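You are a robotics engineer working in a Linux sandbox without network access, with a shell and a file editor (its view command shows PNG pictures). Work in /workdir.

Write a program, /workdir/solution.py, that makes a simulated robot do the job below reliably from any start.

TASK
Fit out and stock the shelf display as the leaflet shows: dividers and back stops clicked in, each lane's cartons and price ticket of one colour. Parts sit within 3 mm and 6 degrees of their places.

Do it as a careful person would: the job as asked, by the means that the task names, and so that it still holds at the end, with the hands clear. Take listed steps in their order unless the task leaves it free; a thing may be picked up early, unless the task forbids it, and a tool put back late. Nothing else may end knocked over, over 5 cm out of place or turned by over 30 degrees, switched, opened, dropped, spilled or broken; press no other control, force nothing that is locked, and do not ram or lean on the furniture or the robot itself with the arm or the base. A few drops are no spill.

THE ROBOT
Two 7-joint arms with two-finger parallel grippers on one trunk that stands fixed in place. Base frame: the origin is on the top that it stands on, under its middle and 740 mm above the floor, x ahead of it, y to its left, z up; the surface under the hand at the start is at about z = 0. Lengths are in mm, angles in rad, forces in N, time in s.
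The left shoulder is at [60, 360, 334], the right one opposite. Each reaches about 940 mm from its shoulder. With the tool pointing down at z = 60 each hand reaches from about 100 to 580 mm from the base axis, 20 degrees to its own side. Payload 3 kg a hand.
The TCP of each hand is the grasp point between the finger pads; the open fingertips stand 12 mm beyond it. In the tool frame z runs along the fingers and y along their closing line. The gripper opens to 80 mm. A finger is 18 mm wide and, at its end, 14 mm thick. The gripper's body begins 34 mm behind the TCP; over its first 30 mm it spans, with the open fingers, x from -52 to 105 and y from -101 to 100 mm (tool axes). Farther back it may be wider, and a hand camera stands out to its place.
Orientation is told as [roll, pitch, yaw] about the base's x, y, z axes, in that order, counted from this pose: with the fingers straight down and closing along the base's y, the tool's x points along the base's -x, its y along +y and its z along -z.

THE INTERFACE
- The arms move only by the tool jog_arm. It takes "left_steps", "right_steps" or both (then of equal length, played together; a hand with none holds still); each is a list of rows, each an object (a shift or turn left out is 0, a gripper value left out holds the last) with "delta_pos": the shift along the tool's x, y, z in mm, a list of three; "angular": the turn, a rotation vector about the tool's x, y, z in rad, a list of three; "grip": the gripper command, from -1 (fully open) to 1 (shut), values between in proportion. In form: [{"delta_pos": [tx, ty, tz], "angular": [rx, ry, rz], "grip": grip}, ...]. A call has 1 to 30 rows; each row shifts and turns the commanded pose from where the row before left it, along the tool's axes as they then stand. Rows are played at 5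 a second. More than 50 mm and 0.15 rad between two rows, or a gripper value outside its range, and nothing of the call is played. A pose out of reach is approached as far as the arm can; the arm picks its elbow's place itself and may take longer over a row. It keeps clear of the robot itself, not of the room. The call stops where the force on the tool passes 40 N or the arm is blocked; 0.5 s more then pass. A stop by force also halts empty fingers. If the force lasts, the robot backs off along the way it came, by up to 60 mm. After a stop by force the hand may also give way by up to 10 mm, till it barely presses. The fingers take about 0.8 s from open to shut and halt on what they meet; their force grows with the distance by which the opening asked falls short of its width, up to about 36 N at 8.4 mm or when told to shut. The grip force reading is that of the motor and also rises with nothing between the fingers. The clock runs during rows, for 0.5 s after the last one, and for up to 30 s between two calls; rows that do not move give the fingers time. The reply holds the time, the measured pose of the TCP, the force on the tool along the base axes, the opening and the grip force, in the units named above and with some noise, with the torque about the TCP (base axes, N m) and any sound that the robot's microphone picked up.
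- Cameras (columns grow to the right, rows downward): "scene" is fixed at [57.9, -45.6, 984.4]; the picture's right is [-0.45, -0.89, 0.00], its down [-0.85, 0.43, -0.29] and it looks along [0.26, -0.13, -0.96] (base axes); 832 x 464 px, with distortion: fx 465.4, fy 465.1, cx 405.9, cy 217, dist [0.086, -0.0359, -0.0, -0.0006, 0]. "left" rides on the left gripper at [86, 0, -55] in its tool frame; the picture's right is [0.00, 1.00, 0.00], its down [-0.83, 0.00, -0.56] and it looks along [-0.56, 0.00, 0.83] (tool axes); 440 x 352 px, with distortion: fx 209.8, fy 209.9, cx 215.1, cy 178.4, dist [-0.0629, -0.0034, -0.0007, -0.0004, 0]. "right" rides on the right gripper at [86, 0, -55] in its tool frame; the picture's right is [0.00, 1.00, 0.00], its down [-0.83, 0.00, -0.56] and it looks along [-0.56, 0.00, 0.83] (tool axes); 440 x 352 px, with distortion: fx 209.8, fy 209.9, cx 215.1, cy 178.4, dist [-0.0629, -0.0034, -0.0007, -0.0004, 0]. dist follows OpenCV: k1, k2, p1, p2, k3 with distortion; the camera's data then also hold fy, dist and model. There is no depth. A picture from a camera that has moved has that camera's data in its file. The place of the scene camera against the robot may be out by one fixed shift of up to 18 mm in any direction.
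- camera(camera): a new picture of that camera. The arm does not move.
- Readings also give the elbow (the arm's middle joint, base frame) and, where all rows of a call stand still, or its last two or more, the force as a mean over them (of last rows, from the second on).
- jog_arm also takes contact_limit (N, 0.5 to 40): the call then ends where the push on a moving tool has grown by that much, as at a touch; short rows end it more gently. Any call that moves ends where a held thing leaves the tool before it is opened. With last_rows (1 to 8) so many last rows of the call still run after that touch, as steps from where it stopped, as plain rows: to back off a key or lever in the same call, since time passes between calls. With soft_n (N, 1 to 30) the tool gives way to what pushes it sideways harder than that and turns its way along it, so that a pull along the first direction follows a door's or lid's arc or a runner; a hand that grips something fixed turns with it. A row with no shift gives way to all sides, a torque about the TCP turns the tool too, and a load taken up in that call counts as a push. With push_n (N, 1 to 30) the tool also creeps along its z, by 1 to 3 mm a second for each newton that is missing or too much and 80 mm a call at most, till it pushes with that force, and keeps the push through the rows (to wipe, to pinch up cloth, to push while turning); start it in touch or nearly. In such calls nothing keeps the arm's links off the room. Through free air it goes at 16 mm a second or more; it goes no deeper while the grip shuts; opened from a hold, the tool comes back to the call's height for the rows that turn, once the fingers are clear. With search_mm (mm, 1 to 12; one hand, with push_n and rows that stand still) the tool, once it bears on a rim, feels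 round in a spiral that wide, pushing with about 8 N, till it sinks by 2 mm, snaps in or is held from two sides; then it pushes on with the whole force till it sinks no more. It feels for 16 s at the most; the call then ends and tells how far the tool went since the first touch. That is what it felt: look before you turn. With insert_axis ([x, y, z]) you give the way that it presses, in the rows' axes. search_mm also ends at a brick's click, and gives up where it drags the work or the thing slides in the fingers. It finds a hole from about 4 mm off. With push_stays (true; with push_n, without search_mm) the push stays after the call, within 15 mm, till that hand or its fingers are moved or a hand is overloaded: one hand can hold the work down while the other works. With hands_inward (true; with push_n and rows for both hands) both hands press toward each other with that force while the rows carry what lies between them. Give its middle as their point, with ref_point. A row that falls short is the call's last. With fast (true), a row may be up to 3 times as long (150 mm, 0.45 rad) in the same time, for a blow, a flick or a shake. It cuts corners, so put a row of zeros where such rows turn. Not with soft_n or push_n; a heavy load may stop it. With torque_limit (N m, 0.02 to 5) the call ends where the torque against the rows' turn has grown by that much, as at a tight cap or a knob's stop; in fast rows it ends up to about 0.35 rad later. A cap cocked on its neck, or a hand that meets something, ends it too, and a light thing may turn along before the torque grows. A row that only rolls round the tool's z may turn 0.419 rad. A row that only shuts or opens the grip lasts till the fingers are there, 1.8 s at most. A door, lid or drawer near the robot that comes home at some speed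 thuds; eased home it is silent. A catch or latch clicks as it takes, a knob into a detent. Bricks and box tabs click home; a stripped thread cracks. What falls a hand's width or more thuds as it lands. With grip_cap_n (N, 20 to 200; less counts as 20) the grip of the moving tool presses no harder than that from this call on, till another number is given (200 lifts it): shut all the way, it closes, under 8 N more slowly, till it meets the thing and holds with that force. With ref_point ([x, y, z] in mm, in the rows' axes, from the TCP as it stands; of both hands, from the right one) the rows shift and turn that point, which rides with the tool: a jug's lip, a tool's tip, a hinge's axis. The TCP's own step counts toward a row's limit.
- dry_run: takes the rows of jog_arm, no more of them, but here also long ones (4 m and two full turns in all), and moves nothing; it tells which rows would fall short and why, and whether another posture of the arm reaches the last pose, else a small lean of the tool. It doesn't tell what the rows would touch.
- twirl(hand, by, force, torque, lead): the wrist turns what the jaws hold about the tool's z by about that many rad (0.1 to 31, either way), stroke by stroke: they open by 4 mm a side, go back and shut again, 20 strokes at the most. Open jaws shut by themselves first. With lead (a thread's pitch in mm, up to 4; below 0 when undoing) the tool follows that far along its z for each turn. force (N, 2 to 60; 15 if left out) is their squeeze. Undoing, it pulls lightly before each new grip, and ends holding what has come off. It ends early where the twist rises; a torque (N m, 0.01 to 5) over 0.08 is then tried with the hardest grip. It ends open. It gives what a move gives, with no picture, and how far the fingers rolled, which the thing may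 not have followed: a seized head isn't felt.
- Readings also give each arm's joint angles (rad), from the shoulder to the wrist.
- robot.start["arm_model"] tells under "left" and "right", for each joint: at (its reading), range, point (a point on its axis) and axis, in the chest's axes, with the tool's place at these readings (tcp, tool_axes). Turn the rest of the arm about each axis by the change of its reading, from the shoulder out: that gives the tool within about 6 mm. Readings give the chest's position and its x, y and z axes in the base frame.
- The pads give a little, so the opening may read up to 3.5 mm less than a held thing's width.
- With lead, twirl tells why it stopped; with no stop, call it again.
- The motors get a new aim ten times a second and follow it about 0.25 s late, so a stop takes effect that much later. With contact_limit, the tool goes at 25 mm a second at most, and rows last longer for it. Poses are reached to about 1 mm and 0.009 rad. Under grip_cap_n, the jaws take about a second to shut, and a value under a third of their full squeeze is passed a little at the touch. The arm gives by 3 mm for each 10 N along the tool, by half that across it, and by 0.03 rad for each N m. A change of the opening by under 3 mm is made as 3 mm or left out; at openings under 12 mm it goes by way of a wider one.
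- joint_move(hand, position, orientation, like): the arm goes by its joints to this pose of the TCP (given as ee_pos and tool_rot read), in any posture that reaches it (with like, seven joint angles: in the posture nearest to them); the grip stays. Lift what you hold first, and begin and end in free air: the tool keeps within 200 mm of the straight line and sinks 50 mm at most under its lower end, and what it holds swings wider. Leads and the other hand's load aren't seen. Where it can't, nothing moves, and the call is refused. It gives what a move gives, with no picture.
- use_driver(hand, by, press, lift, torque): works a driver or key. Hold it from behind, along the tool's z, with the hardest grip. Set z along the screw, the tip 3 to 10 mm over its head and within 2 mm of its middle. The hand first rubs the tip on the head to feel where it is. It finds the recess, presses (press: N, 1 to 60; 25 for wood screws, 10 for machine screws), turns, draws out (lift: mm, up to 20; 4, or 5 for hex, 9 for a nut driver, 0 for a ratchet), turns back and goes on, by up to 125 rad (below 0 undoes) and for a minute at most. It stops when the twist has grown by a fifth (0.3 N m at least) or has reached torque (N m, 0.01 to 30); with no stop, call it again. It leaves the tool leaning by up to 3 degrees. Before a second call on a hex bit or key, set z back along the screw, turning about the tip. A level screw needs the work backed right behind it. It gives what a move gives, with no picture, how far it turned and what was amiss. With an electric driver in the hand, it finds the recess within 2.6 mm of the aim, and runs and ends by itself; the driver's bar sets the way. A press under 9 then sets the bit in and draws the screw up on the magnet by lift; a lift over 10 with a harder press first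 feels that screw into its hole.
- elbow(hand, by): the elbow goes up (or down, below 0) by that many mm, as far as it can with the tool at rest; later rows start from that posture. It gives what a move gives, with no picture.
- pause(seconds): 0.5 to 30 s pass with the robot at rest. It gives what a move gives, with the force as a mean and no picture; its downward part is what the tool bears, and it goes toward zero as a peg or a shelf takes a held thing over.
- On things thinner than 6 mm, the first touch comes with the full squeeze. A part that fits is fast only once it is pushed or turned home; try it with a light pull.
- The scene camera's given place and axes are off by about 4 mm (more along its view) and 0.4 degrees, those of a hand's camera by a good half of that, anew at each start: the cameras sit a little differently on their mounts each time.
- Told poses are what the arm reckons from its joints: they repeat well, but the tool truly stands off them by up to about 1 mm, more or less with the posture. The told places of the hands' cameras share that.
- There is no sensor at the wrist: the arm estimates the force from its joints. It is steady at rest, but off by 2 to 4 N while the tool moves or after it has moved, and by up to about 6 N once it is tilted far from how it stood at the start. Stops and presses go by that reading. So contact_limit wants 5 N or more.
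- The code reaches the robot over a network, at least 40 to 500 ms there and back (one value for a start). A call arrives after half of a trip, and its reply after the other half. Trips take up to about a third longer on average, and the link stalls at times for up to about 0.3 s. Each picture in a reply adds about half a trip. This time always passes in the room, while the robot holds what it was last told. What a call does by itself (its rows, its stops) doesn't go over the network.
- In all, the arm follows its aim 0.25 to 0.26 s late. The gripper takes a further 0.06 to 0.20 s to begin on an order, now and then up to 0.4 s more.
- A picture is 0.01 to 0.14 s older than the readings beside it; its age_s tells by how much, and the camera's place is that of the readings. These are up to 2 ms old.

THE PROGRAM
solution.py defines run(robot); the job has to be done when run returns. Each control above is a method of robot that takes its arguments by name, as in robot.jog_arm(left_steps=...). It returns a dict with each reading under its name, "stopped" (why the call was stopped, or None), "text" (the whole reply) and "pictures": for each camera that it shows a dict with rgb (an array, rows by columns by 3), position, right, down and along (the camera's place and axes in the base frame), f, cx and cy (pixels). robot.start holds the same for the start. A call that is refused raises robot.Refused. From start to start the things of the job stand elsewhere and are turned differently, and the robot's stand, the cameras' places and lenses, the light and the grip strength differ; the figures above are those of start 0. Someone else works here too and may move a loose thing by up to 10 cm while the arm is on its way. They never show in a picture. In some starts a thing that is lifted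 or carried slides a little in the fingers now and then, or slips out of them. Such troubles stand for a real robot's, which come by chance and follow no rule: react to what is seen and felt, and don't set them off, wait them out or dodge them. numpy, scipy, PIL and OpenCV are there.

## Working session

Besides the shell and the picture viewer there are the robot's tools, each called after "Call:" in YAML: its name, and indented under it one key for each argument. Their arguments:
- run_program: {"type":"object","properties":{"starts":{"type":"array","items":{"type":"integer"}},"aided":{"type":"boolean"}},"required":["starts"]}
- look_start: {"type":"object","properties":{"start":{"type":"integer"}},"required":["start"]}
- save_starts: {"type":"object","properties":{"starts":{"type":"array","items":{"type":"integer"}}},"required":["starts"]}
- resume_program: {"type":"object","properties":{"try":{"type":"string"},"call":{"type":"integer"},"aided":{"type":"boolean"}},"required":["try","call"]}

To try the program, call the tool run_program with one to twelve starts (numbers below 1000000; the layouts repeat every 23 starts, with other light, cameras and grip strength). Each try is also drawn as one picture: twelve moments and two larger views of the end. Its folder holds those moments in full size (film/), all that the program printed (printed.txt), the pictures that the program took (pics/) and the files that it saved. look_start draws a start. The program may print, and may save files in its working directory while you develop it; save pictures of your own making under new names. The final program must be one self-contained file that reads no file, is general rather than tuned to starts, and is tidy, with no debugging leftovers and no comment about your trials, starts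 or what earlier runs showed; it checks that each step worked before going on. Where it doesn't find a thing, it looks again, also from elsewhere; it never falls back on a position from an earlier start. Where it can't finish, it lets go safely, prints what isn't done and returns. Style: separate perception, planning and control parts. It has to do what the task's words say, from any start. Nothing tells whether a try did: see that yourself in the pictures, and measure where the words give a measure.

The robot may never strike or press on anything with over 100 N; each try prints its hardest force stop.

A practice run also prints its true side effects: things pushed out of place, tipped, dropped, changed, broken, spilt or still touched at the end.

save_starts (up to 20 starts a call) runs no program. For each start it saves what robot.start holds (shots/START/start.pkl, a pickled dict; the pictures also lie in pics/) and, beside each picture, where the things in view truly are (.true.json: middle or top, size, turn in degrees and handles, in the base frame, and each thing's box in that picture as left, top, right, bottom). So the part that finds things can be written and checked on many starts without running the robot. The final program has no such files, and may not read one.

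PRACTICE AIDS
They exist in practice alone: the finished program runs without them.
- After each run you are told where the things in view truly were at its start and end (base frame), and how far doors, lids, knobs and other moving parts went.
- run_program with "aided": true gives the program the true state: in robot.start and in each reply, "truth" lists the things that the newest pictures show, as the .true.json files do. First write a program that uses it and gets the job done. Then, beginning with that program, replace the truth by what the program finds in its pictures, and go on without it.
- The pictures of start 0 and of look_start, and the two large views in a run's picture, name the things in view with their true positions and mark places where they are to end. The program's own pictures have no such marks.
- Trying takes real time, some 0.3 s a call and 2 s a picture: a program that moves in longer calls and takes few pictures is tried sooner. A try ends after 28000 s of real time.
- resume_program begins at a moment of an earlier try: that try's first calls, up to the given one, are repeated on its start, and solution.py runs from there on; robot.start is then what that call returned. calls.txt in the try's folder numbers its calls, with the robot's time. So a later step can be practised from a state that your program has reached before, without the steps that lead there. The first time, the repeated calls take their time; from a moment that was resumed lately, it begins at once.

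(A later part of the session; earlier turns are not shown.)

```bash
cd /workdir && cat src/g_tasks.py; cat dev/p41.py
```

```text
# =============================================================================
# PLANNING: what to do next
# =============================================================================

SHORT_DRAG, WIDEST_TURN = 43.0, 0.35  # a board stays well within 5 cm and 30 degrees of how it stood, if it can
WORTH_A_DRAG = 15.0
MOST_MOVES = 8  # of one part, before it is no longer moved just to get it into the open
FRICTION_LEVER = 0.71  # the mean lever of a plate's friction on the bench, as a share of half its diagonal
# The room that the palm needs round the base and round a ticket, and that which the base's cartons take from it.
ROOM_ROUND_BASE = Boxes.spanning((-202, 202, -25, 45, 84, 150), (-170, 170, -120, 120, 84, 150))
ROOM_ROUND_TICKET = Boxes.spanning((-103, 103, -25, 25, 0, 150))
STOCK = Boxes.spanning((-91, 91, -57, 15, 0, 150))


def next_carry(place, seats):
    """The next carry toward filling the seats: for the first seat that can be served, with the handiest part.

    What has fallen onto the base is taken off it first, even if its neighbours have to come out for that."""
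    for part in (part for part in place.riders(BASE) if not is_upright(part.pose)):
        beside = [other for other in place.parts if other.seat and other.kind is part.kind and not part.kind.clicks]
        if carry := carry_away(place, part) or clearing_carry(place, part, [part.middle()], carry_away, beside):
            return carry
    for seat in seats:
        best = None
        for part in place.candidates(seat):
            best = route(place, part, seat, best.cost if best else np.inf) or best
        if best:
            return best
    for seat in seats:
        for part in place.candidates(seat):
            points = [part.middle(), apply(place.base @ seat.pose, part.kind.middle)]
            if carry := clearing_carry(place, part, points, functools.partial(route, seat=seat)):
                return carry
    return None


def way_to_leave(place, hold):
    """A station and an access for a part as it is now held: its target if possible, else anywhere safe."""
    part, target, grasp = hold.part, hold.target, hold.true_grasp()
    may_try = hold.tries < 4 and not (part.kind is HEADER and hold.misses)  # a miss turns it unseen in the fingers

    def planned():
        where = place.boards[target.board] @ target.on_board if target.board else target.where
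        return [Station(place, part, where @ like, 0.0, target.seat, target.rim) for like in part.kind.likenesses
                if may_try and is_vacant(place, part, where)]

    def laid_down():
        poses = [pose(turn=rot_z(yaw) @ TOOL_DOWN) @ hold.pose for yaw in np.arange(8) * np.pi / 4]
        return [Station(place, part, shifted(where, (*spot, -part.kind.boxes.at(where).corners()[..., 2].min())))
                for spot in bench_spots(place, part, 3) for where in poses]

    def trial(station):
        _, (access,) = yield from accesses(station.cost, [(station, hold.hand, grasp, False)])
        yield station, access

    for stations in (planned, lambda: resting_stations(place, part) if hold.tries < 7 else [], laid_down):
        found = cheapest(map(trial, stations()), OUT_OF_REACH_COST)
        if found:
            return found
    return None


def carry_away(place, part, points=()):
    """A carry that puts a part down in the open as it is, well away from these points; a thin one goes into a clip."""
    source, clips = Station(place, part, part.pose), clip_stations(place, part) if is_upright(part.pose) else []
    spots = clips + bench_stations(place, part, part.pose, 4, points, UNSTEADY_COST * bool(clips))
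    return (best_carry(place, source, spots, 8.0) or best_carry(place, source, spots, more=source.rough_grasps())
            if part.moves < MOST_MOVES else None)


def rescue(place, seats):
    """A carry that gets a needed part out of a spot from which it has no way to its seat."""
    needed = (part for seat in seats for part in place.candidates(seat)
              if any(best_access(end, False) for end in seat_stations(place, part, seat)))
    for part in dict.fromkeys(needed):
        for plan in (functools.partial(carry_away, points=[part.middle()]), raking):
            if carry := plan(place, part) or clearing_carry(place, part, [part.middle()], plan):
                return carry
    return None


def raking(place, part):
    """A carry that draws a lying part along, with the fingertips on its top, to where it can be gripped."""
    def room_on_the_way(body, end):
        return Boxes.joined(body.at(shifted(where, Z)) for where in spaced([part.pose, end], 10)).gap(around)

    def trial(end, hand, touch):
        yield touch.cost + end.cost + 2 * USUAL_COST
        yield touch.cost + end.cost + USUAL_COST + float(source.least_cost(hand, touch, True))
        if room_on_the_way(hand_boxes(0).at(touch.tool), end.where) > 2.5:
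            yield from direct_trial(source, end, hand, touch, False)

    source, around, ends = Station(place, part, part.pose), place.room()[1:] + place.things([part]) + FOOT_ROOM, []
    room = min(room_on_the_way(part.kind.boxes, part.pose), 3.0) - 2.0
    more = rough_grasps(part.kind, part.kind.rest_of(part.pose), place.room()[:1])
    for heading in np.arange(16) * np.pi / 8 if part.moves < MOST_MOVES and not is_upright(part.pose) else ():
        for length in (30, 60, 90, 130):
            end = shifted(part.pose, length * rot_z(heading) @ X)
            if room_on_the_way(part.kind.boxes, end) < room or apply(end, part.kind.middle)[0] < BENCH_FRONT + 70:
                break
            if access := best_access(Station(place, part, place.settled(part.kind, end)), True, 7.0, more):
                ends.append(Station(place, part, end, float(access.cost) + length / 100))
    return cheapest(itertools.starmap(trial, itertools.product(ends, HANDS, touches(part))))


def clearing_carry(place, part, points, plan, seated=()):
    """A carry that takes a loose part, or one of `seated`, away from these points, so that there is a plan for a part."""
    def distance(other):
        return min(np.linalg.norm(other.middle() - point) for point in points)

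    loose = [other for other in place.parts if other is not part and other.is_loose() and distance(other) < 190]
    near = sorted(loose, key=distance) + sorted((other for other in seated if distance(other) < 110), key=distance)
    if near and plan(place.without(near), part):
        culprits = (other for other in near if plan(place.without([other]), part))
        accomplices = (other for other in near if not plan(place.without(set(near) - {other}), part))
        for other in itertools.chain(culprits, accomplices, near[:len(loose)]):
            if carry := carry_away(place, other, points):
                return carry
    return None


def crampedness(place, board, where):
    """By how many mm the work on a board at this pose would lack room: at an arm's foot, or for the hand's palm."""
    def near_foot(spot, needed):
        return max(needed - min(np.linalg.norm(spot[:2, 3] - SHOULDER[hand][:2]) for hand in HANDS), 0)

    def hemmed_in(room, around):
        return 2 * max(8 - room.gap(around), 0)

    if board is BASE:
        seats = [near_foot(where @ seat.pose, 230 if seat.pose[1, 3] < -30 else 205) for seat in place.open_seats(SEATS)]
        around = LEAFLET_BOXES.at(place.leaflet) + TRUNK
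        return np.linalg.norm(seats) + hemmed_in(ROOM_ROUND_BASE.at(where), around)
    spots = [where @ inverse(place.boards[board]) @ part.pose for part in place.fixtures(board) if part.kind is TICKET]
    return np.linalg.norm([near_foot(spot, 180) + hemmed_in(ROOM_ROUND_TICKET.at(spot), STOCK.at(place.base))
                           for spot in spots])


def drawback(place, board, where):
    """What speaks against a pose of a board: lack of room, and how far it is from where it stood."""
    distance, angle = apart(place.homes[board], where)
    if distance > board.leeway or angle > WIDEST_TURN:
        return np.inf
    return crampedness(place, board, where) + 20 * angle + 0.5 * max(distance - SHORT_DRAG, 0)


def dragged(board, where, point, shift, steps=10):
    """The poses that a board slides through when one of its points is drawn along a straight line."""
    poses, radius = [where], FRICTION_LEVER * np.linalg.norm(board.plate.half[0, :2])
    for _ in range(steps):
        lever = poses[-1][:3, :3] @ (point - board.plate.middle[0]) * (1, 1, 0)
        turn = np.cross(lever, shift / steps) / (radius ** 2 + lever @ lever)
        poses.append(moved(poses[-1], np.concatenate([shift / steps, turn]), apply(poses[-1], point)))
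    return poses


def drag_options(place, board, limit):
    """Ways to slide a board that leave it less cramped, the best first: a grip, the poses, and the parts in the way."""
    start, riders = place.boards[board], place.riders(board)
    loose = [part for part in place.parts if not place.board_under(part.middle())]
    around = place.room()[1:] + place.things([board] + riders + loose)
    room = min(board.plate.at(start).gap(around), 6.0) - 0.5
    grips = [Station(place, Part(kind, kind.colours[0], start @ spot), start @ spot) for kind, spot in board.handles]
    options = []
    for grip in (grip for grip in grips if best_access(grip, True, 7.0)):
        for heading, length in itertools.product(np.arange(24) * np.pi / 12, range(13, int(board.leeway) + 20, 7)):
            poses = dragged(board, start, grip.on_board[:3, 3], length * rot_z(heading) @ X)
            cost = drawback(place, board, poses[-1]) + 0.1 * length
            swept = Boxes.joined(board.plate.at(where) for where in poses[2::2])
            if cost < limit and swept.gap(around) > room:
                blockers = [part for part in loose if swept.gap(part.boxes()) < 8]
                options.append((cost + WORTH_A_DRAG * len(blockers), grip, poses, blockers))
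    return [option[1:] for option in sorted(options, key=lambda option: option[0]) if option[0] < limit]


def boxes_in_a_ticket(place, board):
    """Whether a ticket on this board will be hard to take once the cartons stand on the base."""
    later = place.without([part for part in place.parts if part.kind is not TICKET])
    later.parts += [Part(CARTON, seat.colour(place.lanes), place.base @ seat.pose, seat) for seat in SEATS if seat.kind is CARTON]
    return any(part.kind is TICKET and not best_access(Station(later, part, part.pose), True, 5.0)
               for part in place.fixtures(board))


def drags(place, board, gain):
    """Carries that slide a board so as to gain this much, or that first clear its way, each with its outcome."""
    for grip, poses, blockers in drag_options(place, board, drawback(place, board, place.boards[board]) - gain)[:40]:
        after = place.without(blockers).after_move(board, poses[-1])
        carry = best_carry(place, grip, [Station(after, grip.part, poses[-1] @ grip.on_board)], 12.0)
        if carry and not blockers:
            yield replace(carry, slide=poses), after
        elif carry and (carry := carry_away(place, blockers[0], apply(poses[-1], board.plate.corners()[0]))):
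            yield carry, after


def early_drag(place):
    """A carry toward getting a cramped board into the open while it can still be gripped; None if none is called for."""
    cramped = (board for board, where in place.boards.items() if crampedness(place, board, where) > WORTH_A_DRAG
               and (board is BASE or boxes_in_a_ticket(place, board)))
    return next((carry for board in cramped for carry, _ in drags(place, board, WORTH_A_DRAG)), None)


def freeing_drag(place, seats):
    """A carry toward sliding a board to where one of the seats can be served."""
    cramped = (board for board, where in place.boards.items() if crampedness(place, board, where) > 0)
    return next((carry for board in cramped for carry, after in itertools.islice(drags(place, board, -WORTH_A_DRAG), 5)
                 if any(route(after, part, seat) for seat in seats for part in after.candidates(seat))), None)


import os as _os
_N=int(_os.getcwd().split("start")[-1])
def _assemble(job):
    place,rig,H=job.place,job.rig,job.handler
    tight=[p for p in place.parts if p.kind is CARTON and np.linalg.norm(p.middle()[:2]-(150,-442))<20]
    if not tight:
        ins=Handler._insert; count=[0]
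        def bad(self,tools,station):
            if station.seat and not count[0]:
                count[0]+=1; e=(3.5 if _N%2 else -3.5)*station.where[:3,0]; tools=[shifted(t,e) for t in tools]
            return ins(self,tools,station)
        Handler._insert=bad
        job.fill(STEPS[-1]); job.attempt(job.look_again,place.base[:3,3],0.0); return
    global FOOT_ROOM
    FOOT_ROOM=TRUNK+FOOT_ROOM[len(TRUNK):].grown((-9,-2,0))
    seed=int(rig.robot.start['pictures']['left']['f']*1000); rng=np.random.default_rng(seed)
    note('CWD',_os.getcwd())
    setf=Rig.set_fingers; cur={}
    def tell(hand,tag):
        rig.look(hand); T=[t for t in rig.robot.truth if 'carton' in t['name']]
        if not T: return
        t=min(T,key=lambda t:np.linalg.norm(np.array(t['centre'])-cur['part'].middle())); tool=rig.tool(hand)
        a=unit(tool[:3,2]*(1,1,0)); c=np.cross(Z,a); d=np.array(t['centre'])-apply(tool,(0,0,12))
        cur['t']=t; cur['log'].append(f"{tag}g{rig.opening(hand):.0f}f{rig.reply[hand+'_gripper_force']:.0f}({d@a:.0f},{d@c:.0f},{t['centre'][2]:.0f} y{(t['yaw']-np.degrees(np.arctan2(a[1],a[0]))+90)%180-90:.0f} t{t['tilt']})")
    def closing(self,hand,opening,**k):
        if opening==0 and cur:
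            tell(hand,'')
            if cur['staged']:
                for o in np.arange(cur['g'].span-3,33,-3.3):
                    setf(self,hand,o); tell(hand,'')
            setf(self,hand,0); tell(hand,'S')
        else: setf(self,hand,opening,**k)
    Rig.set_fingers=closing
    others=[p for p in place.parts if p.kind is CARTON and p not in tight]
    VAR=[(27,-45,56,7,0),(30,-50,57,8,0),(30,-60,57,8,0)]; first=VAR[_N//23%3]
    todo=[(tight[0],first)]+[(p,(VAR+[(30,-30,56,8,0),(30,-15,56,8,0),(30,-45,56,8,0)])[(k+_N)%6]) for k,p in enumerate(others*2)]
    for part,(skew,lean,z,d,staged) in todo:
        if not is_upright(part.pose): continue
        S=Station(place,part,part.pose)
        G=[g for s in (1,-1) for l in (lean,-lean) for g in pinches(CARTON,Y,34,[z*Z+d*np.sign(l)*np.cross(Z,Y)],[l],skew=np.radians(skew*s),firm=False)]
        A=[a for g in G for h in HANDS if S.least_cost(h,g,True)<8 and (a:=S.access(h,g))]
        if not A: _print('none',skew,lean); continue
        acc=min(A,key=lambda a:a.cost); cur.update(part=part,g=acc.grasp,staged=staged,log=[],t=None)
        try:
            H._grip(S,acc,functools.partial(H._locate,part)); at=rig.aim[acc.hand]
            rig.jog(acc.hand,shifted(at,14*Z),step=3); tell(acc.hand,'L')
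            rig.jog(acc.hand,at,step=3,contact_limit=8); setf(rig,acc.hand,acc.opening); tell(acc.hand,'O')
        except Setback as s: cur['log'].append(str(s))
        _print('X',skew,lean,z,d,staged,*cur['log'])
        try: H.withdraw()
        except Setback: pass
        if cur['t']: part.pose=flat_pose(*cur['t']['centre'][:2],np.radians(cur['t']['yaw']))@(np.eye(4) if cur['t']['tilt']<10 else CARTON.rests[1])
        cur.clear()
Job.assemble=_assemble
```

```bash
cd /workdir && for r in 040 041; do for s in 12 35 58 81; do [ -f runs/${r}_start$s/printed.txt ] && { echo "== $r $s"; grep -E "^X" runs/${r}_start$s/printed.txt | head -1 | cut -c1-420; }; done; done; dev/sb.sh 39 35 14; sed -n 1,60p src/d_models.py
```

```text
== 040 12
X 25 -45 55 0 1 g65f0(0,2,40 y-25 t0) g49f0(0,-1,40 y-23 t0) g46f0(1,-3,40 y-22 t0) g42f0(3,-3,40 y-16 t0) g39f6(7,3,40 y13 t1) g38f15(6,4,40 y13 t1) Sg38f19(7,3,40 y13 t0) Lg36f18(1,4,53 y7 t10) Og66f0(3,1,40 y-1 t0)
== 040 35
X 25 -45 55 0 1 g65f0(-0,0,40 y-25 t0) g49f0(0,-1,40 y-24 t0) g46f0(0,-3,40 y-22 t0) g42f0(3,-3,40 y-16 t0) g38f0(32,22,40 y66 t0) g35f0(32,22,40 y66 t0) Sg0f6(30,22,40 y71 t0) the fingers missed the blue carton
== 040 58
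X 20 -30 55 0 1 g64f0(-0,-0,40 y20 t0) g45f0(-1,0,40 y19 t0) g42f0(-2,1,40 y16 t0) g40f0(1,1,40 y10 t0) g36f0(1,1,40 y6 t0) Sg33f17(-0,-0,40 y1 t0) Lg33f17(-1,-0,54 y1 t0) Og63f0(-1,-0,40 y1 t0)
== 040 81
X 25 -45 55 0 1 g65f0(-0,0,40 y-26 t0) g49f0(1,-1,40 y-25 t0) g46f0(1,-2,40 y-21 t0) g42f0(4,-2,40 y-16 t0) g40f6(4,-2,40 y-15 t0) g40f17(9,5,41 y19 t0) Sg40f17(9,4,41 y19 t0) Lg40f21(3,5,52 y19 t13) Og66f0(8,2,40 y18 t0)
== 041 12
X 27 -45 56 7 0 the right arm is too cramped to get down with the blue carton
== 041 35
X 30 -50 57 8 0 the right arm is too cramped to get down with the blue carton
== 041 58
X 30 -60 57 8 0 the right arm is too cramped to get down with the blue carton

222 CARRY back stop [282 -383 25 103 90] HO
589 ! fingers missed the blue carton
608 = orange ticket [217 -376 40 -88 158] T [3 1 -3] -2 0/158
608 = blue carton [129 -443 0 35 0] T [-0 -0 0] -0 0/0
608 SEARCH []
686 CARRY orange ticket [217 -375 40 -86 158] HO
719 ! right hand missed the orange ticket
733 ! orange ticket is not seen to stand as it was put
746 = orange ticket [156 -82 2 -86 29] T [5 2 -13] 0 90/29
750 ! orange ticket needs another grasp x3
769 ! orange ticket is not seen where it was
782 ! orange ticket needs another grasp x3
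802 ! orange ticket is not seen where it was


# =============================================================================
# THE KIT: shapes of its parts, each upright on its origin with its front toward -y
# =============================================================================

PLATE = 7.0  # thickness of the base's plate
BOARD = 8.0  # thickness of the boards that the parts come on
CLIP_HEIGHT = 8.0
PITCH = 66.0
LANES = PITCH * np.array([-1, 0, 1])
DIVIDER_PLACES = PITCH * np.array([-1.5, -0.5, 0.5, 1.5])
HEADER_ROW, STOP_ROW, CARTON_ROWS, FENCE_ROW, TICKET_ROW = 86.0, 34.0, (-2.5, -39.5), -64.0, -88.0
LANE_COLOURS = ("blue", "orange", "green")
HALF_TURN = pose(turn=rot_z(np.pi))
TICKET_PANEL = (21.1, 8.4, 27.3)  # half its width, and its lower and upper edge
BLEED = 0.3  # how far a bright background eats into a block's outline


def base_model():
    """The base's edges and boxes: a plate with walled sockets, which narrow from their mouths to the parts' size."""
    lines, spans = [], [(-113, 113, -98, 98, 0, PLATE)]
    floor, mouth, outer = 0.45, 1.5, 3.5

    def wall(a, b, outward, height, corners=(0, 0), free=True):
        a, b, outward = np.array([*a, PLATE]), np.array([*b, PLATE]), np.array([*outward, 0.0])
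        for facing, low, high in ((-outward, floor, mouth), (outward, outer, outer))[:1 + free]:
            for shift, cue in ((low * outward, "dark"), (high * outward + height * Z, "light")):
                lines.append(Edges.line(a + shift, b + shift, facing, -Z, cue))
        along = outer * unit(b - a)
        spans.append(np.column_stack([a - corners[0] * along + mouth * outward,
                                      b + corners[1] * along + outer * outward + height * Z]).ravel())

    def slot(x, y, kind, free_ends=True):
        length, width = kind.size[:2] / 2
        for side in (-1, 1):
            wall((x - length, y + side * width), (x + length, y + side * width), (0, side), kind.rim)
            wall((x + side * length, y - width), (x + side * length, y + width), (side, 0), kind.rim, (1, 1), free_ends)

    def seat(x, closed, open_end, kind, free_sides=True):
        width, back = kind.size[0] / 2, np.sign(closed - open_end)
        wall((x - width, closed), (x + width, closed), (0, back), kind.rim)
        for side in (-1, 1):
            inner = x + side * width
            wall((inner, closed), (inner, open_end), (side, 0), kind.rim, (1, 0), free_sides or abs(inner) > 100)

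    for x in DIVIDER_PLACES:
        seat(x, 70, 58, DIVIDER)
        seat(x, -70, -58, DIVIDER, False)
    for x in LANES:
        seat(x, STOP_ROW + 17, STOP_ROW - 17, STOP)
        slot(x, FENCE_ROW, FENCE, False)
        slot(x, TICKET_ROW, TICKET)
    slot(0, HEADER_ROW, HEADER)
    for side in (-1, 1):
        lines.append(Edges.line((-113, side * 98, PLATE - 0.5), (113, side * 98, PLATE - 0.5), Z, side * Y, "grey", 4))
        lines.append(Edges.line((side * 113, -98, PLATE - 0.5), (side * 113, 98, PLATE - 0.5), Z, side * X, "grey", 4))
    return Edges.joined(lines), Boxes.spanning(*spans)
```

```bash
cd /workdir && cat src/b_robot.py; cat dev/load.py | head -70
```

```text
# =============================================================================
# THE ROBOT'S BODY: kinematics and shape
# =============================================================================

HANDS = ("left", "right")
SHOULDER = {"left": np.array([60.0, 360.0, 334.0]), "right": np.array([60.0, -360.0, 334.0])}
JOINT_SIGN = {"left": np.array([-1.0, 1, -1, 1, -1, 1, -1]), "right": np.ones(7)}
MIRROR = {"left": np.array([1.0, -1, 1]), "right": np.ones(3)}
JOINT_LOW = np.array([-2.862, -1.728, -2.862, 0.105, -2.862, -0.576, -3.648])
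JOINT_HIGH = np.array([2.862, 1.728, 2.862, 3.037, 2.862, 2.7, 2.077])
UPPER_ARM = np.array([82.5, 0.0, 316.0])
FOREARM = np.array([-82.5, 0.0, 384.0])
WRIST_TO_TCP = np.array([-88.0, 0.0, 207.0])
FULL_OPENING = 80.0
FINGER_REACH = 12.0

# Spheres (x, y, z, radius) that wrap the right arm's links, in the frames of link_frames().
LINK_SPHERES = [
    [(0, 0, -300, 76), (0, 0, -240, 66), (-70, 30, -290, 72), (-70, -30, -290, 72)],
    [(0, -74, 0, 58), (0, -30, -10, 60), (0, -30, -65, 58), (0, -8, -120, 58), (0, 0, -170, 58)],
    [(0, 74, 0, 58), (0, 30, 10, 60), (0, 30, 65, 58), (0, 8, 120, 58), (0, 0, 170, 58)],
    [(0, 0, 216, 58), (20, 10, 260, 58), (82, 60, 316, 54), (70, 20, 305, 56)],
    [(0, -20, 0, 56), (0, -60, 0, 54), (-45, -25, 35, 58), (-82, 0, 75, 58), (-82, 0, 120, 58)],
    [(0, 0, -220, 58), (0, 45, -180, 52), (0, 78, -135, 42), (0, 88, -95, 42), (0, 85, -50, 45), (0, 78, 0, 54)],
    [(0, 0, 0, 56), (-45, 0, 0, 54), (-88, 0, -42, 52), (-88, 0, 0, 50), (-88, 0, 40, 50)],
    [(0, 0, -130, 50), (0, 68, -125, 36), (0, -68, -125, 36)]
    + [(0, y, z, 38) for y in (-72, -24, 24, 72) for z in (-90, -60)]
    + [(55, 0, -95, 25), (86, 0, -62, 26), (0, 40, -12, 26), (0, -40, -12, 26)],
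]
SPHERE_LINK = np.concatenate([[link] * len(spheres) for link, spheres in enumerate(LINK_SPHERES)])
SPHERES = np.concatenate(LINK_SPHERES).astype(float)
HAND_LINK = 7
TRUNK = (Boxes.spanning((-70, 77, -30, 30, 0, 106), (-45, 45, -45, 45, 0, 118))
         + Boxes.spanning((-30, 30, -25, 25, 0, 1200)).at(pose((0, 0, 100), rot_y(-0.22))))

# The robot keeps its hands off its trunk, and out of a drum round each arm's foot.
FOOT_ROOM = TRUNK + Boxes.joined(
    Boxes.spanning((-103, 103, -20, 20, 0, 150)).at(flat_pose(*SHOULDER[hand][:2], k * np.pi / 8))
    for hand in HANDS for k in range(8))

PALM = Boxes.spanning((-23, 23, -103, 103, -50, -34), (-31, 31, -103, 103, -112, -50), (-53, -30, -19, 19, -81, -43),
                      (74, 108, -14, 14, -81, -48), (28, 80, -8, 8, -100, -68), (-48, 48, -92, 92, -160, -112))


# A finger's lengths from its tip on: half its width, its near and far side from the pad's face, and its span along z.
FINGER = ((9, 0, 14.5, (9, 12)), (9, 0, 15.8, (4.5, 9)), (9, 0, 17.5, (-3, 4.5)), (9.5, 6, 19.3, (-9, -3)),
          (10, 10, 24, (-16, -9)), (11, 4, 28, (-34, -16)))
PAD_POINTS = grid_of(np.arange(-8.5, 9), [0.0], np.arange(-2.5, 12))  # one to a square mm


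def finger_boxes(opening):
    inner = opening / 2
    return Boxes.spanning(*[(-half, half, side * (inner + near), side * (inner + far), *span) for side in (-1, 1)
                            for half, near, far, span in FINGER])


def hand_boxes(opening):
    return PALM + finger_boxes(opening)


def link_frames(hand, joints):
    """(origin, axes) of the foot and the seven links, for one posture or an array of them."""
    q = np.asarray(joints, float) * JOINT_SIGN[hand]
    shoulder = np.broadcast_to(SHOULDER[hand], q.shape[:-1] + (3,))
    r1 = rot_z(q[..., 0])
    r2 = r1 @ rot_y(q[..., 1])
    r3 = r2 @ rot_z(q[..., 2])
    r4 = r3 @ rot_y(q[..., 3])
    r5 = r4 @ rot_z(q[..., 4])
    r6 = r5 @ rot_y(q[..., 5])
    elbow = shoulder + r3 @ UPPER_ARM
    wrist = elbow + r4 @ FOREARM
    return [(shoulder, rot_z(0 * q[..., 0])), (shoulder, r1), (shoulder, r2), (shoulder, r3), (elbow, r4),
            (wrist, r5), (wrist, r6), (wrist + r6 @ WRIST_TO_TCP, r6 @ rot_z(q[..., 6]))]


def tool_pose(hand, joints):
    return pose(*link_frames(hand, joints)[HAND_LINK])


def sphere_places(hand, joints, load=None):
    """Middles of the arm's spheres, followed by those of the load (given in the tool's frame)."""
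    frames = link_frames(hand, joints)
    local = [SPHERES[SPHERE_LINK == link, :3] * MIRROR[hand] for link in range(len(frames))]
    if load is not None:
        local[HAND_LINK] = np.vstack([local[HAND_LINK], load[:, :3]])
    return np.concatenate([origin[..., None, :] + points @ np.swapaxes(axes, -1, -2)
                           for (origin, axes), points in zip(frames, local)], -2)


def postures(hand, tool, count=72, margin=0.06):
    """All postures that reach the tool pose, sampled along the last joint."""
    sign = JOINT_SIGN[hand]
    q7 = np.linspace(JOINT_LOW[6] + margin + 1e-6, JOINT_HIGH[6] - margin - 1e-6, count) * sign[6]
    r6 = tool[:3, :3] @ rot_z(-q7)
    wrist = tool[:3, 3] - SHOULDER[hand] - r6 @ WRIST_TO_TCP
    upper, fore = np.linalg.norm(UPPER_ARM), np.linalg.norm(FOREARM)
    cosine = ((wrist ** 2).sum(1) - upper ** 2 - fore ** 2) / (2 * upper * fore)
    q4 = np.arccos(np.clip(cosine, -1, 1)) + np.arcsin(UPPER_ARM[0] / upper) - np.arcsin(FOREARM[0] / fore)
    from_forearm = -(FOREARM + rot_y(-q4) @ UPPER_ARM)
    from_wrist = -np.einsum("nji,nj->ni", r6, wrist)
    ratio = from_forearm[:, 2] / np.hypot(from_wrist[:, 0], from_wrist[:, 2])
    possible = (cosine < 0.985) & (np.abs(ratio) < 1)
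    found = []
    for wrist_side in (1, -1):
        q6 = wrap(wrist_side * np.arccos(np.clip(ratio, -1, 1)) - np.arctan2(from_wrist[:, 0], from_wrist[:, 2]))
        turned = np.einsum("nij,nj->ni", rot_y(q6), from_wrist)
        q5 = wrap(np.arctan2(from_forearm[:, 1], from_forearm[:, 0]) - np.arctan2(turned[:, 1], turned[:, 0]))
        r3 = r6 @ rot_y(-q6) @ rot_z(-q5) @ rot_y(-q4)
        for side in (1, -1):
            q1 = np.arctan2(side * r3[:, 1, 2], side * r3[:, 0, 2])
            q2 = side * np.arccos(np.clip(r3[:, 2, 2], -1, 1))
            q3 = np.arctan2(side * r3[:, 2, 1], -side * r3[:, 2, 0])
            q = np.stack([q1, q2, q3, q4, q5, q6, q7], 1) * sign
            found.append(q[possible & (limit_margin(q) >= margin)])
    return np.vstack(found)


def limit_margin(joints):
    return np.minimum(joints - JOINT_LOW, JOINT_HIGH - joints).min(-1)


def jacobian(hand, frames):
    """Tool shift (in units of 300 mm) and turn for each joint's turn: shape (..., 6, 7)."""
    levers = np.stack([frames[HAND_LINK][0] - origin for origin, _ in frames[1:]], -1) / 300.0
    axes = np.stack([axes[..., :, 1 if k % 2 else 2] for k, (_, axes) in enumerate(frames[1:])], -1) * JOINT_SIGN[hand]
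    return np.concatenate([np.cross(axes, levers, axis=-2), axes], -2)


def follow(hand, joints, tool, rounds=6):
    """The postures that reach a nearby tool pose with the least change, and whether they do."""
    joints = np.array(joints, float)
    for _ in range(rounds + 1):
        frames = link_frames(hand, joints)
        place, axes = frames[HAND_LINK]
        error = np.concatenate([(tool[:3, 3] - place) / 300.0, axial(tool[:3, :3] @ np.swapaxes(axes, -1, -2))], -1)
        if np.abs(error).max() < 1e-3:
            break
        jac = jacobian(hand, frames)
        square = jac @ np.swapaxes(jac, -1, -2) + 1e-4 * np.eye(6)
        joints += np.clip((np.swapaxes(jac, -1, -2) @ np.linalg.solve(square, error[..., None]))[..., 0], -0.4, 0.4)
    return joints, np.abs(error).max(-1) < 3e-3
import glob,pickle,sys,time,json
_src=''.join(open(f).read() for f in sorted(glob.glob('/workdir/src/*.py')))
open('/tmp/_all.py','w').write(_src)
exec(compile(_src,'/tmp/_all.py','exec'))
np.set_printoptions(precision=2,suppress=True,linewidth=170)
def rundir(run): return glob.glob(f'/workdir/runs/{run:03d}_*')[0] if isinstance(run,int) else f'/workdir/runs/{run[0]:03d}_start{run[1]}'
def log(run): return pickle.load(open(rundir(run)+'/log.pkl','rb'))
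def startof(run): return int(rundir(run).split('start')[-1].split('_')[0])
def shots(run):
    S=pickle.load(open(rundir(run)+'/shots.pkl','rb'))
    for s in S:
        if s['rgb'].ndim<3: s['rgb']=cv2.imdecode(s['rgb'],1)
    return S
def start(s): return pickle.load(open(f'/workdir/shots/{s}/start.pkl','rb'))
def toolof(rd,h): return pose(rd[h+'_ee_pos'],Rotation.from_euler('xyz',rd[h+'_tool_rot']).as_matrix()@TOOL_DOWN)
class _R: pass
def rigof(st):
    r=_R(); r.start=st; return Rig(r)
def viewsof(run,calib=True,S=None,ncal=10):
    S=shots(run) if S is None else S
    if isinstance(run,int) and run<10: g=rigof(start(startof(run)))
    else: g=rigof({**S[0]['read'],'pictures':{'left':S[0],'right':S[1]}})
    V=[]
    for s in S:
        if s['cam']=='scene': continue
        g.reply=s['read']; v=g.view(s['cam'],s); v.truth=s['truth']; v.tag=s.get('tag'); v.call=s.get('call'); V.append(v)
    if calib:
        for h in HANDS:
            W=[v for v in V[:ncal] if v.hand==h and v.opening>60]
            if W: g.mount[h]=rough_mount(W[0],g.told_mount[h])
        g.mount=calibrate([v for v in V[:ncal] if v.opening>60],g.mount,[])
        for v in V: v.mount_at(g.mount[v.hand])
    return g,V
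def save(ims,cols,name='/tmp/v.png'):
    ims=list(ims)
    H=max(i.shape[0] for i in ims);W=max(i.shape[1] for i in ims)
    ims=[np.pad(i,((0,H-i.shape[0]),(0,W-i.shape[1]),(0,0))) for i in ims]
    while len(ims)%cols: ims.append(np.zeros_like(ims[0]))
    cv2.imwrite(name,np.vstack([np.hstack(ims[i:i+cols]) for i in range(0,len(ims),cols)])[:,:,::-1])
def draw(v,trs=(),sc=3,crop=None,gain=1.3,text=None):
    im=cv2.resize((np.clip(v.rgb/255*gain,0,1)**.8*255).astype(np.uint8),None,fx=sc,fy=sc,interpolation=cv2.INTER_CUBIC)
    for t in trs:
        for p,m in zip(t.pixel,t.matched()):
            cv2.circle(im,tuple(np.round(((p+.5)*sc-.5)*16).astype(int)),16 if sc>1.5 else 8,(0,255,0) if m>.4 else (255,0,0),-1,cv2.LINE_AA,4)
    if crop: im=im[int(max(crop[2],0)*sc):int(crop[3]*sc),int(max(crop[0],0)*sc):int(crop[1]*sc)]
    im=np.ascontiguousarray(im[::-1,::-1])
    if text is not None: cv2.putText(im,str(text),(4,16),0,.5,(255,255,0),1,cv2.LINE_AA)
    return im
def P(T): return None if T is None else np.array([*T[:3,3],np.degrees(yaw_of(T)),np.degrees(np.arccos(min(T[2,2],1)))]).round(1)
def D(T): return np.array([*T[:3,3],*np.degrees(rotvec_of(T[:3,:3]))]).round(2)
def layout(n):
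    d=pickle.load(open(f'/workdir/dev/lay/{n}.pkl','rb')); W=Workplace(); K={k.name:k for k in (DIVIDER,STOP,FENCE,CARTON,TICKET,HEADER)}
    W.__dict__.update(_boards(d)); W.parts=[Part(K[k],c,T) for k,c,T in d['parts']]; return W
def _boards(d):
    d=dict(d); B={b.name:b for b in (BASE,RACK,TRAY)}
    if 'boards' in d:
        for k in ('boards','homes'): d[k]={B[n]:T for n,T in d[k].items()}
    else:
        d['boards']={b:d.pop(n) for n,b in B.items()}; d['homes']=dict(d['boards']); d.pop('base_home',None)
    return d
def filled(W,seats):
    for seat in seats:
        W=W.without(W.candidates(seat)[:1]); W.parts.append(Part(seat.kind,seat.colour(W.lanes),W.base@seat.pose,seat))
    return W
KINDS={k.name:k for k in (DIVIDER,STOP,FENCE,CARTON,TICKET,HEADER)}
def states(run): return pickle.load(open(rundir(run)+'/states.pkl','rb'))
def placeof(state):
    W=Workplace(); d=_boards(state['place'])
    for key in('parts','lost'): d[key]=[Part(KINDS[k],c,T,None if s is None else SEATS[s]) for k,c,T,s in d[key]]
    W.__dict__.update(d); return W
```

```bash
cd /workdir && for s in 12 35 58; do echo == $s; grep -n -B7 -m1 "cramped" runs/041_start$s/trace.txt | cut -c1-260; done; sed -n 70,120p dev/load.py; cat dev/trace.py | head -60
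```

```text
== 12
1-   2    4.6 PRINT refused 2 joint_move it found no way there; nothing moved [ 0.  -0.9  0.   2.   0.   1.2  0. ]
2-  24   47.2 SURVEYED ('blue', 'orange', 'green') 20 [367.6 -44.5   0.   77.8   0. ]
3-  24   47.2 CWD /workdir/runs/041_start12
4-  33   92.0   locate5 blue carton [ 148.9 -441.4] [-0.5 -0.9  0.   0.   0.  -0.7] m0.76 n150 t1.0 v1 | true [-0.8 -1.8  0. ] dyaw -0 tilt 0/0
5-  33   92.0   locate5 blue carton [ 148.9 -441.4] [-0.5 -0.9  0.   0.   0.  -0.7] m0.76 n150 t1.0 v1 | true [-0.8 -1.8  0. ] dyaw -0 tilt 0/0
6:  34  101.3 SETBACK the right arm is too cramped to get down with the blue carton
== 35
1-   3    5.8 PRINT refused 3 joint_move it found no way there; nothing moved [ 0.  -0.9  0.   2.   0.   1.2  0. ]
2-  24   40.2 SURVEYED ('blue', 'orange', 'green') 20 [368.5 -45.    0.   77.8   0. ]
3-  24   40.2 CWD /workdir/runs/041_start35
4-  33   82.4   locate5 blue carton [ 149.6 -442.6] [ 0.2 -0.4  0.   0.   0.  -1.1] m0.70 n150 t1.0 v1 | true [-0.8 -0.7  0. ] dyaw -0 tilt 0/0
5-  33   82.4   locate5 blue carton [ 149.6 -442.6] [ 0.2 -0.4  0.   0.   0.  -1.1] m0.70 n150 t1.0 v1 | true [-0.8 -0.7  0. ] dyaw -0 tilt 0/0
6:  35   90.7 SETBACK the right arm is too cramped to get down with the blue carton
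== 58
1-   3    5.5 PRINT refused 3 joint_move it found no way there; nothing moved [ 0.  -0.9  0.   2.   0.   1.2  0. ]
2-  25   42.1 SURVEYED ('blue', 'orange', 'green') 20 [368.1 -44.9   0.   77.8   0. ]
3-  25   42.1 CWD /workdir/runs/041_start58
4-  29   78.8   locate5 blue carton [ 149.6 -442.6] [ 0.7  0.4  0.   0.   0.  -0.4] m0.77 n148 t1.0 v1 | true [ 0.2 -0.6  0. ] dyaw 0 tilt 0/0
5-  29   78.8   locate5 blue carton [ 149.6 -442.6] [ 0.7  0.4  0.   0.   0.  -0.4] m0.77 n148 t1.0 v1 | true [ 0.2 -0.6  0. ] dyaw 0 tilt 0/0
6:  30   86.0 SETBACK the right arm is too cramped to get down with the blue carton
    W.__dict__.update(d); return W
class Run:
    """lazy views of a traced run, by call number"""
    def __init__(s,run):
        s.S=pickle.load(open(rundir(run)+'/shots.pkl','rb')); s.st=states(run); s.by={x['call']:x for x in s.S[2:]}
        a=[dict(x,rgb=cv2.imdecode(x['rgb'],1)) for x in s.S[:2]]
        s.rig=rigof({**a[0]['read'],'pictures':{'left':a[0],'right':a[1]}}); s.rig.mount=s.st[min(s.st)]['mount']; s.first=a
        s.trace=open(rundir(run)+'/trace.txt').read().split('\n')
    def view(s,call):
        x=s.by[call]; s.rig.reply=x['read']; v=s.rig.view(x['cam'],dict(x,rgb=cv2.imdecode(x['rgb'],1))); v.truth=x['truth']; v.call=call; return v
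    def calls(s,a,b): return [c for c in s.by if a<=c<=b]
    def place(s,call): return placeof(s.st[max(k for k in s.st if k<=call)])
def truepose(t,kind): return pose(np.array(t['centre'])-kind.middle,rot_z(np.radians(t['yaw'])))
def overlay(v,part,where,others=Boxes(),**k):
    return draw(v,[Traces(v,part.edges.at(where),others+part.kind.boxes.at(where),3)],**k)
TN={'divider':'divider','back stop':'stop','fence':'fence','carton':'carton','ticket':'ticket','header':'header'}
def case(name):
    d=pickle.load(open(f'/workdir/dev/cases/{name}.pkl','rb'))
    a=[dict(x,rgb=cv2.imdecode(x['rgb'],1)) for x in d['first']]
    rig=rigof({**a[0]['read'],'pictures':{'left':a[0],'right':a[1]}}); rig.mount=d['state']['mount']; V=[]
    for x in d['shots']:
        rig.reply=x['read']; v=rig.view(x['cam'],dict(x,rgb=cv2.imdecode(x['rgb'],1))); v.call=x['call']; V.append(v)
    W=placeof(d['state']); odd=[]
    for t in d['truth'].values():
        ks=[k for k,v in TN.items() if v in t['name']]
        if ks and t['centre'][2]<130 and min([np.linalg.norm(p.middle()-t['centre']) for p in W.parts if p.kind.name==ks[0]] or [999])>6: odd.append((KINDS[ks[0]],np.array(t['centre']),t['tilt'],t['yaw']))
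    return W,V,d['point'],odd,list(d['truth'].values())
def cropat(v,pt,r=45,sc=3,trs=(),text=None):
    c=np.clip(v.pixels(np.array(pt,float)),r,np.array(v.rgb.shape[1::-1])-r).astype(int)
    return draw(v,trs,sc=sc,crop=(c[0]-r,c[0]+r,c[1]-r,c[1]+r),text=text)


# ---- development tracing (not part of the final program) ----
import pickle as _pk
def _P(T): return np.array([*T[:3,3],np.degrees(yaw_of(T)),np.degrees(np.arccos(min(T[2,2],1)))]).round(1)
def _D(T): return np.array([*T[:3,3],*np.degrees(rotvec_of(T[:3,:3]))]).round(1)
_LOG=open('trace.txt','w'); _J=[None]; _STATES={}
def note(*a):
    r=_J[0].rig.robot if _J[0] else None
    print(f"{r.n:4d} {r.last['t']:6.1f}" if r else '',*a,file=_LOG,flush=True)
_KINDS={k.name:k for k in (DIVIDER,STOP,FENCE,CARTON,TICKET,HEADER)}
_TN={'divider':'divider','back stop':'stop','fence':'fence','carton':'carton','ticket':'ticket','header':'header'}
def _truth(part,where,reach=150):
    T=[t for t in (_J[0].rig.robot.truth or []) if _TN.get(part.kind.name,'base') in t['name']]
    m=apply(where,part.kind.middle)
    if not T: return ''
    t=min(T,key=lambda t:np.linalg.norm(np.array(t['centre'])-m)); d=np.array(t['centre'])-m
    if np.linalg.norm(d)>reach: return ''
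    dy=(t['yaw']-np.degrees(yaw_of(where))+90)%180-90
    return f"| true {d.round(1)} dyaw {dy:.0f} tilt {t.get('tilt')}/{np.degrees(np.arccos(min(where[2,2],1))):.0f}"
def _wrap(cls,name,after=None,before=None):
    f=getattr(cls,name)
    def g(self,*a,**k):
        m=before(self,*a,**k) if before else None
        r=f(self,*a,**k)
        if after: after(self,m,r,*a,**k)
        return r
    setattr(cls,name,g)
def _acc(a): return f"{a.hand} c{a.cost:.1f} w{a.grasp.width:.0f} o{a.opening:.1f} tip{apply(a.grasp.tool,(0,0,12)).round(0)} lean{np.degrees(np.arccos(min(1,-a.tools[-1][2,2]))):.0f} n{len(a.tools)} h{a.height:.0f} q{a.joints[0].round(1)}"
def _state():
    j=_J[0]; d=dict(j.place.__dict__)
    for key in('parts','lost'): d[key]=[(p.kind.name,p.colour,p.pose,SEATS.index(p.seat) if p.seat else None) for p in d[key]]
    for key in('boards','homes'): d[key]={b.name:T for b,T in d[key].items()}
    _STATES[j.rig.robot.n]=dict(place=d,mount=j.rig.mount); _pk.dump(_STATES,open('states.pkl','wb'))
def _carry(self,c,*a):
    _state(); TAG[0]=c.source.part.name
    note(f"CARRY {c.source.part.name} {_P(c.source.where)} -> {_P(c.target.where)} {'seat' if c.target.seat else 'rest'} {'HANDOVER' if c.handover else ''} cost {c.cost:.1f}\n      take {_acc(c.take)}\n      leave {_acc(c.leave)}")
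_wrap(Handler,'carry',before=_carry); _wrap(Handler,'drag',before=_carry); _wrap(Handler,'rake',before=_carry)
_wrap(Job,'__init__',after=lambda s,m,r,*a:_J.__setitem__(0,s))
_wrap(Job,'look_again',before=lambda s,p,*a:(_state(),note('LOOK AGAIN',p.round(),[q.name for q in s.place.lost])))
_wrap(Job,"search",before=lambda s,p:(_state(),note("SEARCH",[q.name for q in s.place.lost])))
_wrap(Watch,"update",before=lambda s,v,p:(_state(),note("  UPDATE",len(v),p.round())))
_wrap(Job,'survey',after=lambda s,m,r:note('SURVEYED',s.place.lanes,len(s.place.parts),_P(s.place.base)))
_wrap(Watch,'locate',before=lambda s,p,*a,**k:p.pose,after=lambda s,m,r,p,v,doubt,*a,**k:(doubt!=4.0 or r.is_gone()) and p in s.place.parts and not _QUIET[0] and note(f"  locate{doubt:.0f}{'F' if k.get('free') else ''} {p.name} {_P(m)[:2]} {_D(inverse(m)@r.pose)} m{r.match:.2f} n{r.seen} t{r.tint:.1f} v{len(v)}",_truth(p,r.pose)))
_QUIET=[0]
def _rev(s,m,r,p,v,*a):
    _QUIET[0]=0
    if p in s.place.parts and (len(v)==1 or r.match<.5 or differ(p.kind,p.pose,r.pose,1.5,.04)): note(f"  review {p.name}{'*'*bool(p.seat)} {_P(p.pose)[:2]} {_D(inverse(p.pose)@r.pose)} m{r.match:.2f} n{r.seen} t{r.tint:.1f} v{len(v)}",_truth(p,r.pose))
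_wrap(Watch,'review',before=lambda *a:_QUIET.__setitem__(0,1),after=_rev)
_wrap(Watch,'_find_board',after=lambda s,m,r,b,*a:note('  FIND',b.name,None if r is None else _P(r),_LAST[0]))
_wrap(Watch,'locate_board',before=lambda s,b,*a:s.place.boards[b],after=lambda s,m,r,b,*a:note('  '+b.name,None if r is None else _D(inverse(m)@r),_LAST[0]))
_wrap(Watch,'locate_held',after=lambda s,m,r,p,h,v,*a:note('  held',_D(r@inverse(h)),_LAST[1:],_truth(p,v.tool@r)))
_wrap(Watch,'locate_offered',after=lambda s,m,r,p,w,*a:note('  offered',_D(inverse(w)@r),_LAST[0],_truth(p,r)))
_wrap(Watch,'update',before=lambda s,*a:{p:(p.pose,p.seat,p in s.place.lost) for p in s.place.parts+s.place.lost},after=lambda s,m,r,*a:[note('  CHANGED',p.name,_P(p.pose),'lost' if p in s.place.lost else 'unseated' if o[1] and not p.seat else '',_truth(p,p.pose)) for p,o in m.items() if (p in s.place.lost)!=o[2] or p.seat is not o[1] or differ(p.kind,p.pose,o[0],3,.1)])
_wrap(Watch,'surprises',after=lambda s,m,r,*a:r and note('  SURPRISE',np.round(r).tolist()))
_wrap(Handler,'leave',before=lambda s,st,a:s.arms.hold.tries and note('  RELEAVE',_P(st.where),_acc(a)))
_wrap(Setback,'__init__',after=lambda s,m,r,*a:(note('SETBACK',a[0]),_SB.append(a[0])))
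_fit=fit; _LAST=['','']
def fit(*a,**k):
    r=_fit(*a,**k); _LAST[:]=[f'm{r.match:.2f} n{r.seen}',*_LAST[1:][-3:],round(float(r.match),2)]; return r
```

```bash
cd /workdir && cat > /tmp/t1.py <<'E'
exec(open('dev/load.py').read())
for s,c in ((12,34),(35,35),(58,30)):
    L=log((41,s)); 
    for e in L[c-1:c]:
        print(type(e), [ (k, str(v)[:80]) for k,v in (e.items() if isinstance(e,dict) else enumerate(e))][:4])
E
python3 /tmp/t1.py; cat dev/hook.py | head -50
```

```text
<class 'tuple'> [(0, '43'), (1, 'joint_move'), (2, "{'hand': 'right', 'position': [572.5103501096696, -280.69217502157437, 456.48271"), (3, "{'stopped': None, 'text': 't: 118.7\\nleft_ee_pos: [381.7, 359.8, 770.0]\\nleft_to")]
<class 'tuple'> [(0, '44'), (1, 'joint_move'), (2, "{'hand': 'right', 'position': [574.0565385068683, -279.63892679691673, 236.48369"), (3, "{'stopped': None, 'text': 't: 108.5\\nleft_ee_pos: [381.3, 360.2, 770.3]\\nleft_to")]
<class 'tuple'> [(0, '41'), (1, 'jog_arm'), (2, "{'right_steps': [{'delta_pos': [1.0372336142582128, 0.041607339763459095, 3.2503"), (3, '{\'stopped\': None, \'text\': "t: 106.6\\nleft_ee_pos: [381.6, 360.2, 769.9]\\nleft_to')]


import pickle as _pk, time as _tm, traceback as _tb
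np.set_printoptions(precision=1,suppress=True,linewidth=170)
class _Rec:
    def __init__(s,r):
        s._r=r; s.start=r.start; s.Refused=r.Refused; s.last=r.start; s.shots=[]; s.n=0; s.log=[]; s.truth=r.start.get('truth')
        if not all(h in (r.start.get('pictures') or {}) for h in HANDS):
            s.start=s.last=dict(r.pause(seconds=0.5)); s.start['pictures']={h:r.camera(camera=h)['pictures'][h] for h in HANDS}; s.n=3
        for h in HANDS: s._keep(h,s.start)
    def _keep(s,c,r):
        d=dict(r['pictures'][c]); d['rgb']=cv2.imencode('.png',d['rgb'])[1]; d.update(cam=c,truth=r.get('truth'),call=s.n,tag=TAG[0],read={k:v for k,v in s.last.items() if k not in('pictures','truth')}); s.shots.append(d)
    def __getattr__(s,k):
        f=getattr(s._r,k)
        def g(**a):
            try: r=f(**a)
            except s.Refused as e: print('refused',s.n,k,str(e)[:200],np.round(a.get('like',0),2)); raise
            s.n+=1
            if k=='camera': s._keep(a['camera'],r); s.truth=r.get('truth')
            elif k!='dry_run': s.last=r; s.log.append((s.n,k,a,{k:v for k,v in r.items() if k not in('pictures','truth')}))
            return r
        return g
TAG=['']
_run=run
def run(robot):
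    rec=_Rec(robot); t0=_tm.time(); c0=_tm.process_time()
    try: _run(rec)
    except _Cap: _print('CAPPED')
    except Exception: _print(_tb.format_exc()[-700:])
    finally:
        _pk.dump(rec.shots,open('shots.pkl','wb')); _pk.dump(rec.log,open('log.pkl','wb')); _print('real %.0f cpu %.0f sim %.0f calls %d setbacks %d open %d mem %d'%(_tm.time()-t0,_tm.process_time()-c0,rec.last['t'],rec.n,len(_SB),len(_LEFT),__import__('resource').getrusage(0).ru_maxrss//1024))
```

```bash
cd /workdir && cat > /tmp/t1.py <<'E'
exec(open('dev/load.py').read())
def radial(B):
    out=[]
    for k in range(len(B)):
        c=B[k:k+1].corners()[0]; pts=np.array([a+(b-a)*t for a in c for b in c for t in np.linspace(0,1,21)])
        r=np.linalg.norm(pts[:,:2]-(60,-360),axis=1); i=r.argmin(); out.append((round(r[i],1),round(pts[i,2])))
    return out
for s,c in ((12,34),(35,35),(58,30)):
    L=log((41,s)); 
    for e in L:
      if c-1<=e[0]<=c:
        r=e[3]; T=toolof(r,'right'); print(s,e[0],e[1],r['stopped'],[ (k,str(v)[:150]) for k,v in r.items() if 'reach' in k], P(T), r['right_finger_gap'], np.array(r['right_joint angles']))
        if e[0]==c: print('  palm',radial(PALM.at(T))); print('  fing',radial(finger_boxes(r['right_finger_gap']).at(T)))
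E
python3 /tmp/t1.py | sed 's/np.float64//g'
```

```text
12 34 jog_arm None [('right hand out of reach, approached as far as the arm can', "row 30 (row 30: the arm would meet the robot's body; short by 5.0 mm and 0.0 rad)")] [ 165.8 -433.   110.8  158.1  134.8] 67.1 [ 1.6   0.48 -1.85  3.02  0.42  1.17 -0.45]
  palm [((133.4), 151), ((139.1), 168), ((177.3), 120), ((84.6), 221), ((119.1), 215), ((171.1), 224)]
  fing [((126.6), 109), ((128.5), 111), ((131.3), 114), ((138.5), 120), ((143.9), 124), ((144.8), 130), ((110.7), 109), ((112.8), 111), ((116.0), 114), ((121.4), 120), ((125.7), 124), ((129.4), 130)]
35 34 jog_arm None [] [ 162.3 -435.9  106.7  161.5  129.9] 68.0 [ 1.49  1.39 -1.35  2.88  0.97  1.78 -1.06]
35 35 jog_arm None [('right hand out of reach, approached as far as the arm can', "row 3 (row 3: the arm would meet the robot's body; short by 3.0 mm and 0.0 rad)")] [ 153.6 -441.2  100.8  161.5  129.9] 68.0 [ 1.47  1.38 -1.32  2.9   1.    1.75 -1.08]
  palm [((125.9), 140), ((133.1), 157), ((169.1), 105), ((88.5), 214), ((121.9), 206), ((169.6), 209)]
  fing [((128.5), 100), ((130.3), 102), ((133.0), 105), ((141.0), 110), ((146.8), 114), ((147.0), 120), ((99.6), 100), ((101.9), 102), ((105.3), 105), ((110.7), 110), ((115.0), 114), ((119.7), 120)]
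58 30 jog_arm None [('right hand out of reach, approached as far as the arm can', "row 30 (row 30: the arm would meet the robot's body; short by 3.0 mm and 0.0 rad)")] [ 153.1 -442.3  104.7  161.4  119.9] 68.4 [-0.41  0.05 -0.09  2.89 -0.16  1.24 -0.04]
  palm [((132.6), 142), ((142.5), 157), ((169.3), 100), ((107.9), 222), ((139.6), 208), ((187.8), 202)]
  fing [((129.3), 106), ((131.3), 108), ((134.3), 110), ((143.0), 114), ((149.3), 118), ((150.2), 122), ((99.7), 107), ((102.3), 108), ((106.2), 110), ((112.5), 114), ((117.4), 118), ((123.0), 122)]
```

```bash
cd /workdir && cat > /tmp/t2.py <<'E'
exec(open('dev/load.py').read())
def radial(B):
    C=B.corners(); pts=np.array([a+(b-a)*t for c in C for a in c for b in c for t in np.linspace(0,1,11)])
    return np.linalg.norm(pts[:,:2]-(60,-360),axis=1).min()
for run in ((41,12),(41,35),(41,58),(40,81)):
    R=Run(run); W=placeof(R.st[min(R.st)]) if R.st else None
    part=[p for p in W.parts if p.kind is CARTON and np.linalg.norm(p.middle()[:2]-(150,-442))<20]
    print(run,[P(p.pose) for p in part],W.right)
W=layout(12); part=[p for p in W.parts if p.kind is CARTON and np.linalg.norm(p.middle()[:2]-(150,-442))<20][0]; print(P(part.pose),W.right)
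S=Station(W,part,part.pose)
for skew in (18,20,22,25,28):
  for lean in (30,45,60):
    out=[]
    for d in (0,2,4,6):
      for z in (54,):
        G=[g for s in (1,-1) for l in (lean,-lean) for g in pinches(CARTON,Y,34,[z*Z+d*np.sign(l)*np.cross(Z,Y)],[l],skew=np.radians(skew*s),firm=False)]
        G=[g for g in G if (part.pose@g.tool)[0,2]<0 and abs(np.degrees(np.arctan2((part.pose@g.tool)[1,2],(part.pose@g.tool)[0,2]))-131-skew)<4]
        for g in G:
            T=part.pose@g.tool; c=S.postures('right',g)[1]
            if len(c): out.append(f"d{d} r{radial(finger_boxes(g.span+5).at(T)):.0f} w{PALM.at(T).gap(S.room):.0f} c{c.min():.1f}")
    print(skew,lean,out)
E
python3 /tmp/t2.py 2>&1 | tail -22
```

```text
Traceback (most recent call last):
  File "/tmp/t2.py", line 6, in <module>
    R=Run(run); W=placeof(R.st[min(R.st)]) if R.st else None
  File "<string>", line 74, in __init__
  File "<string>", line 66, in states
FileNotFoundError: [Errno 2] No such file or directory: '/workdir/runs/041_start12/states.pkl'
```

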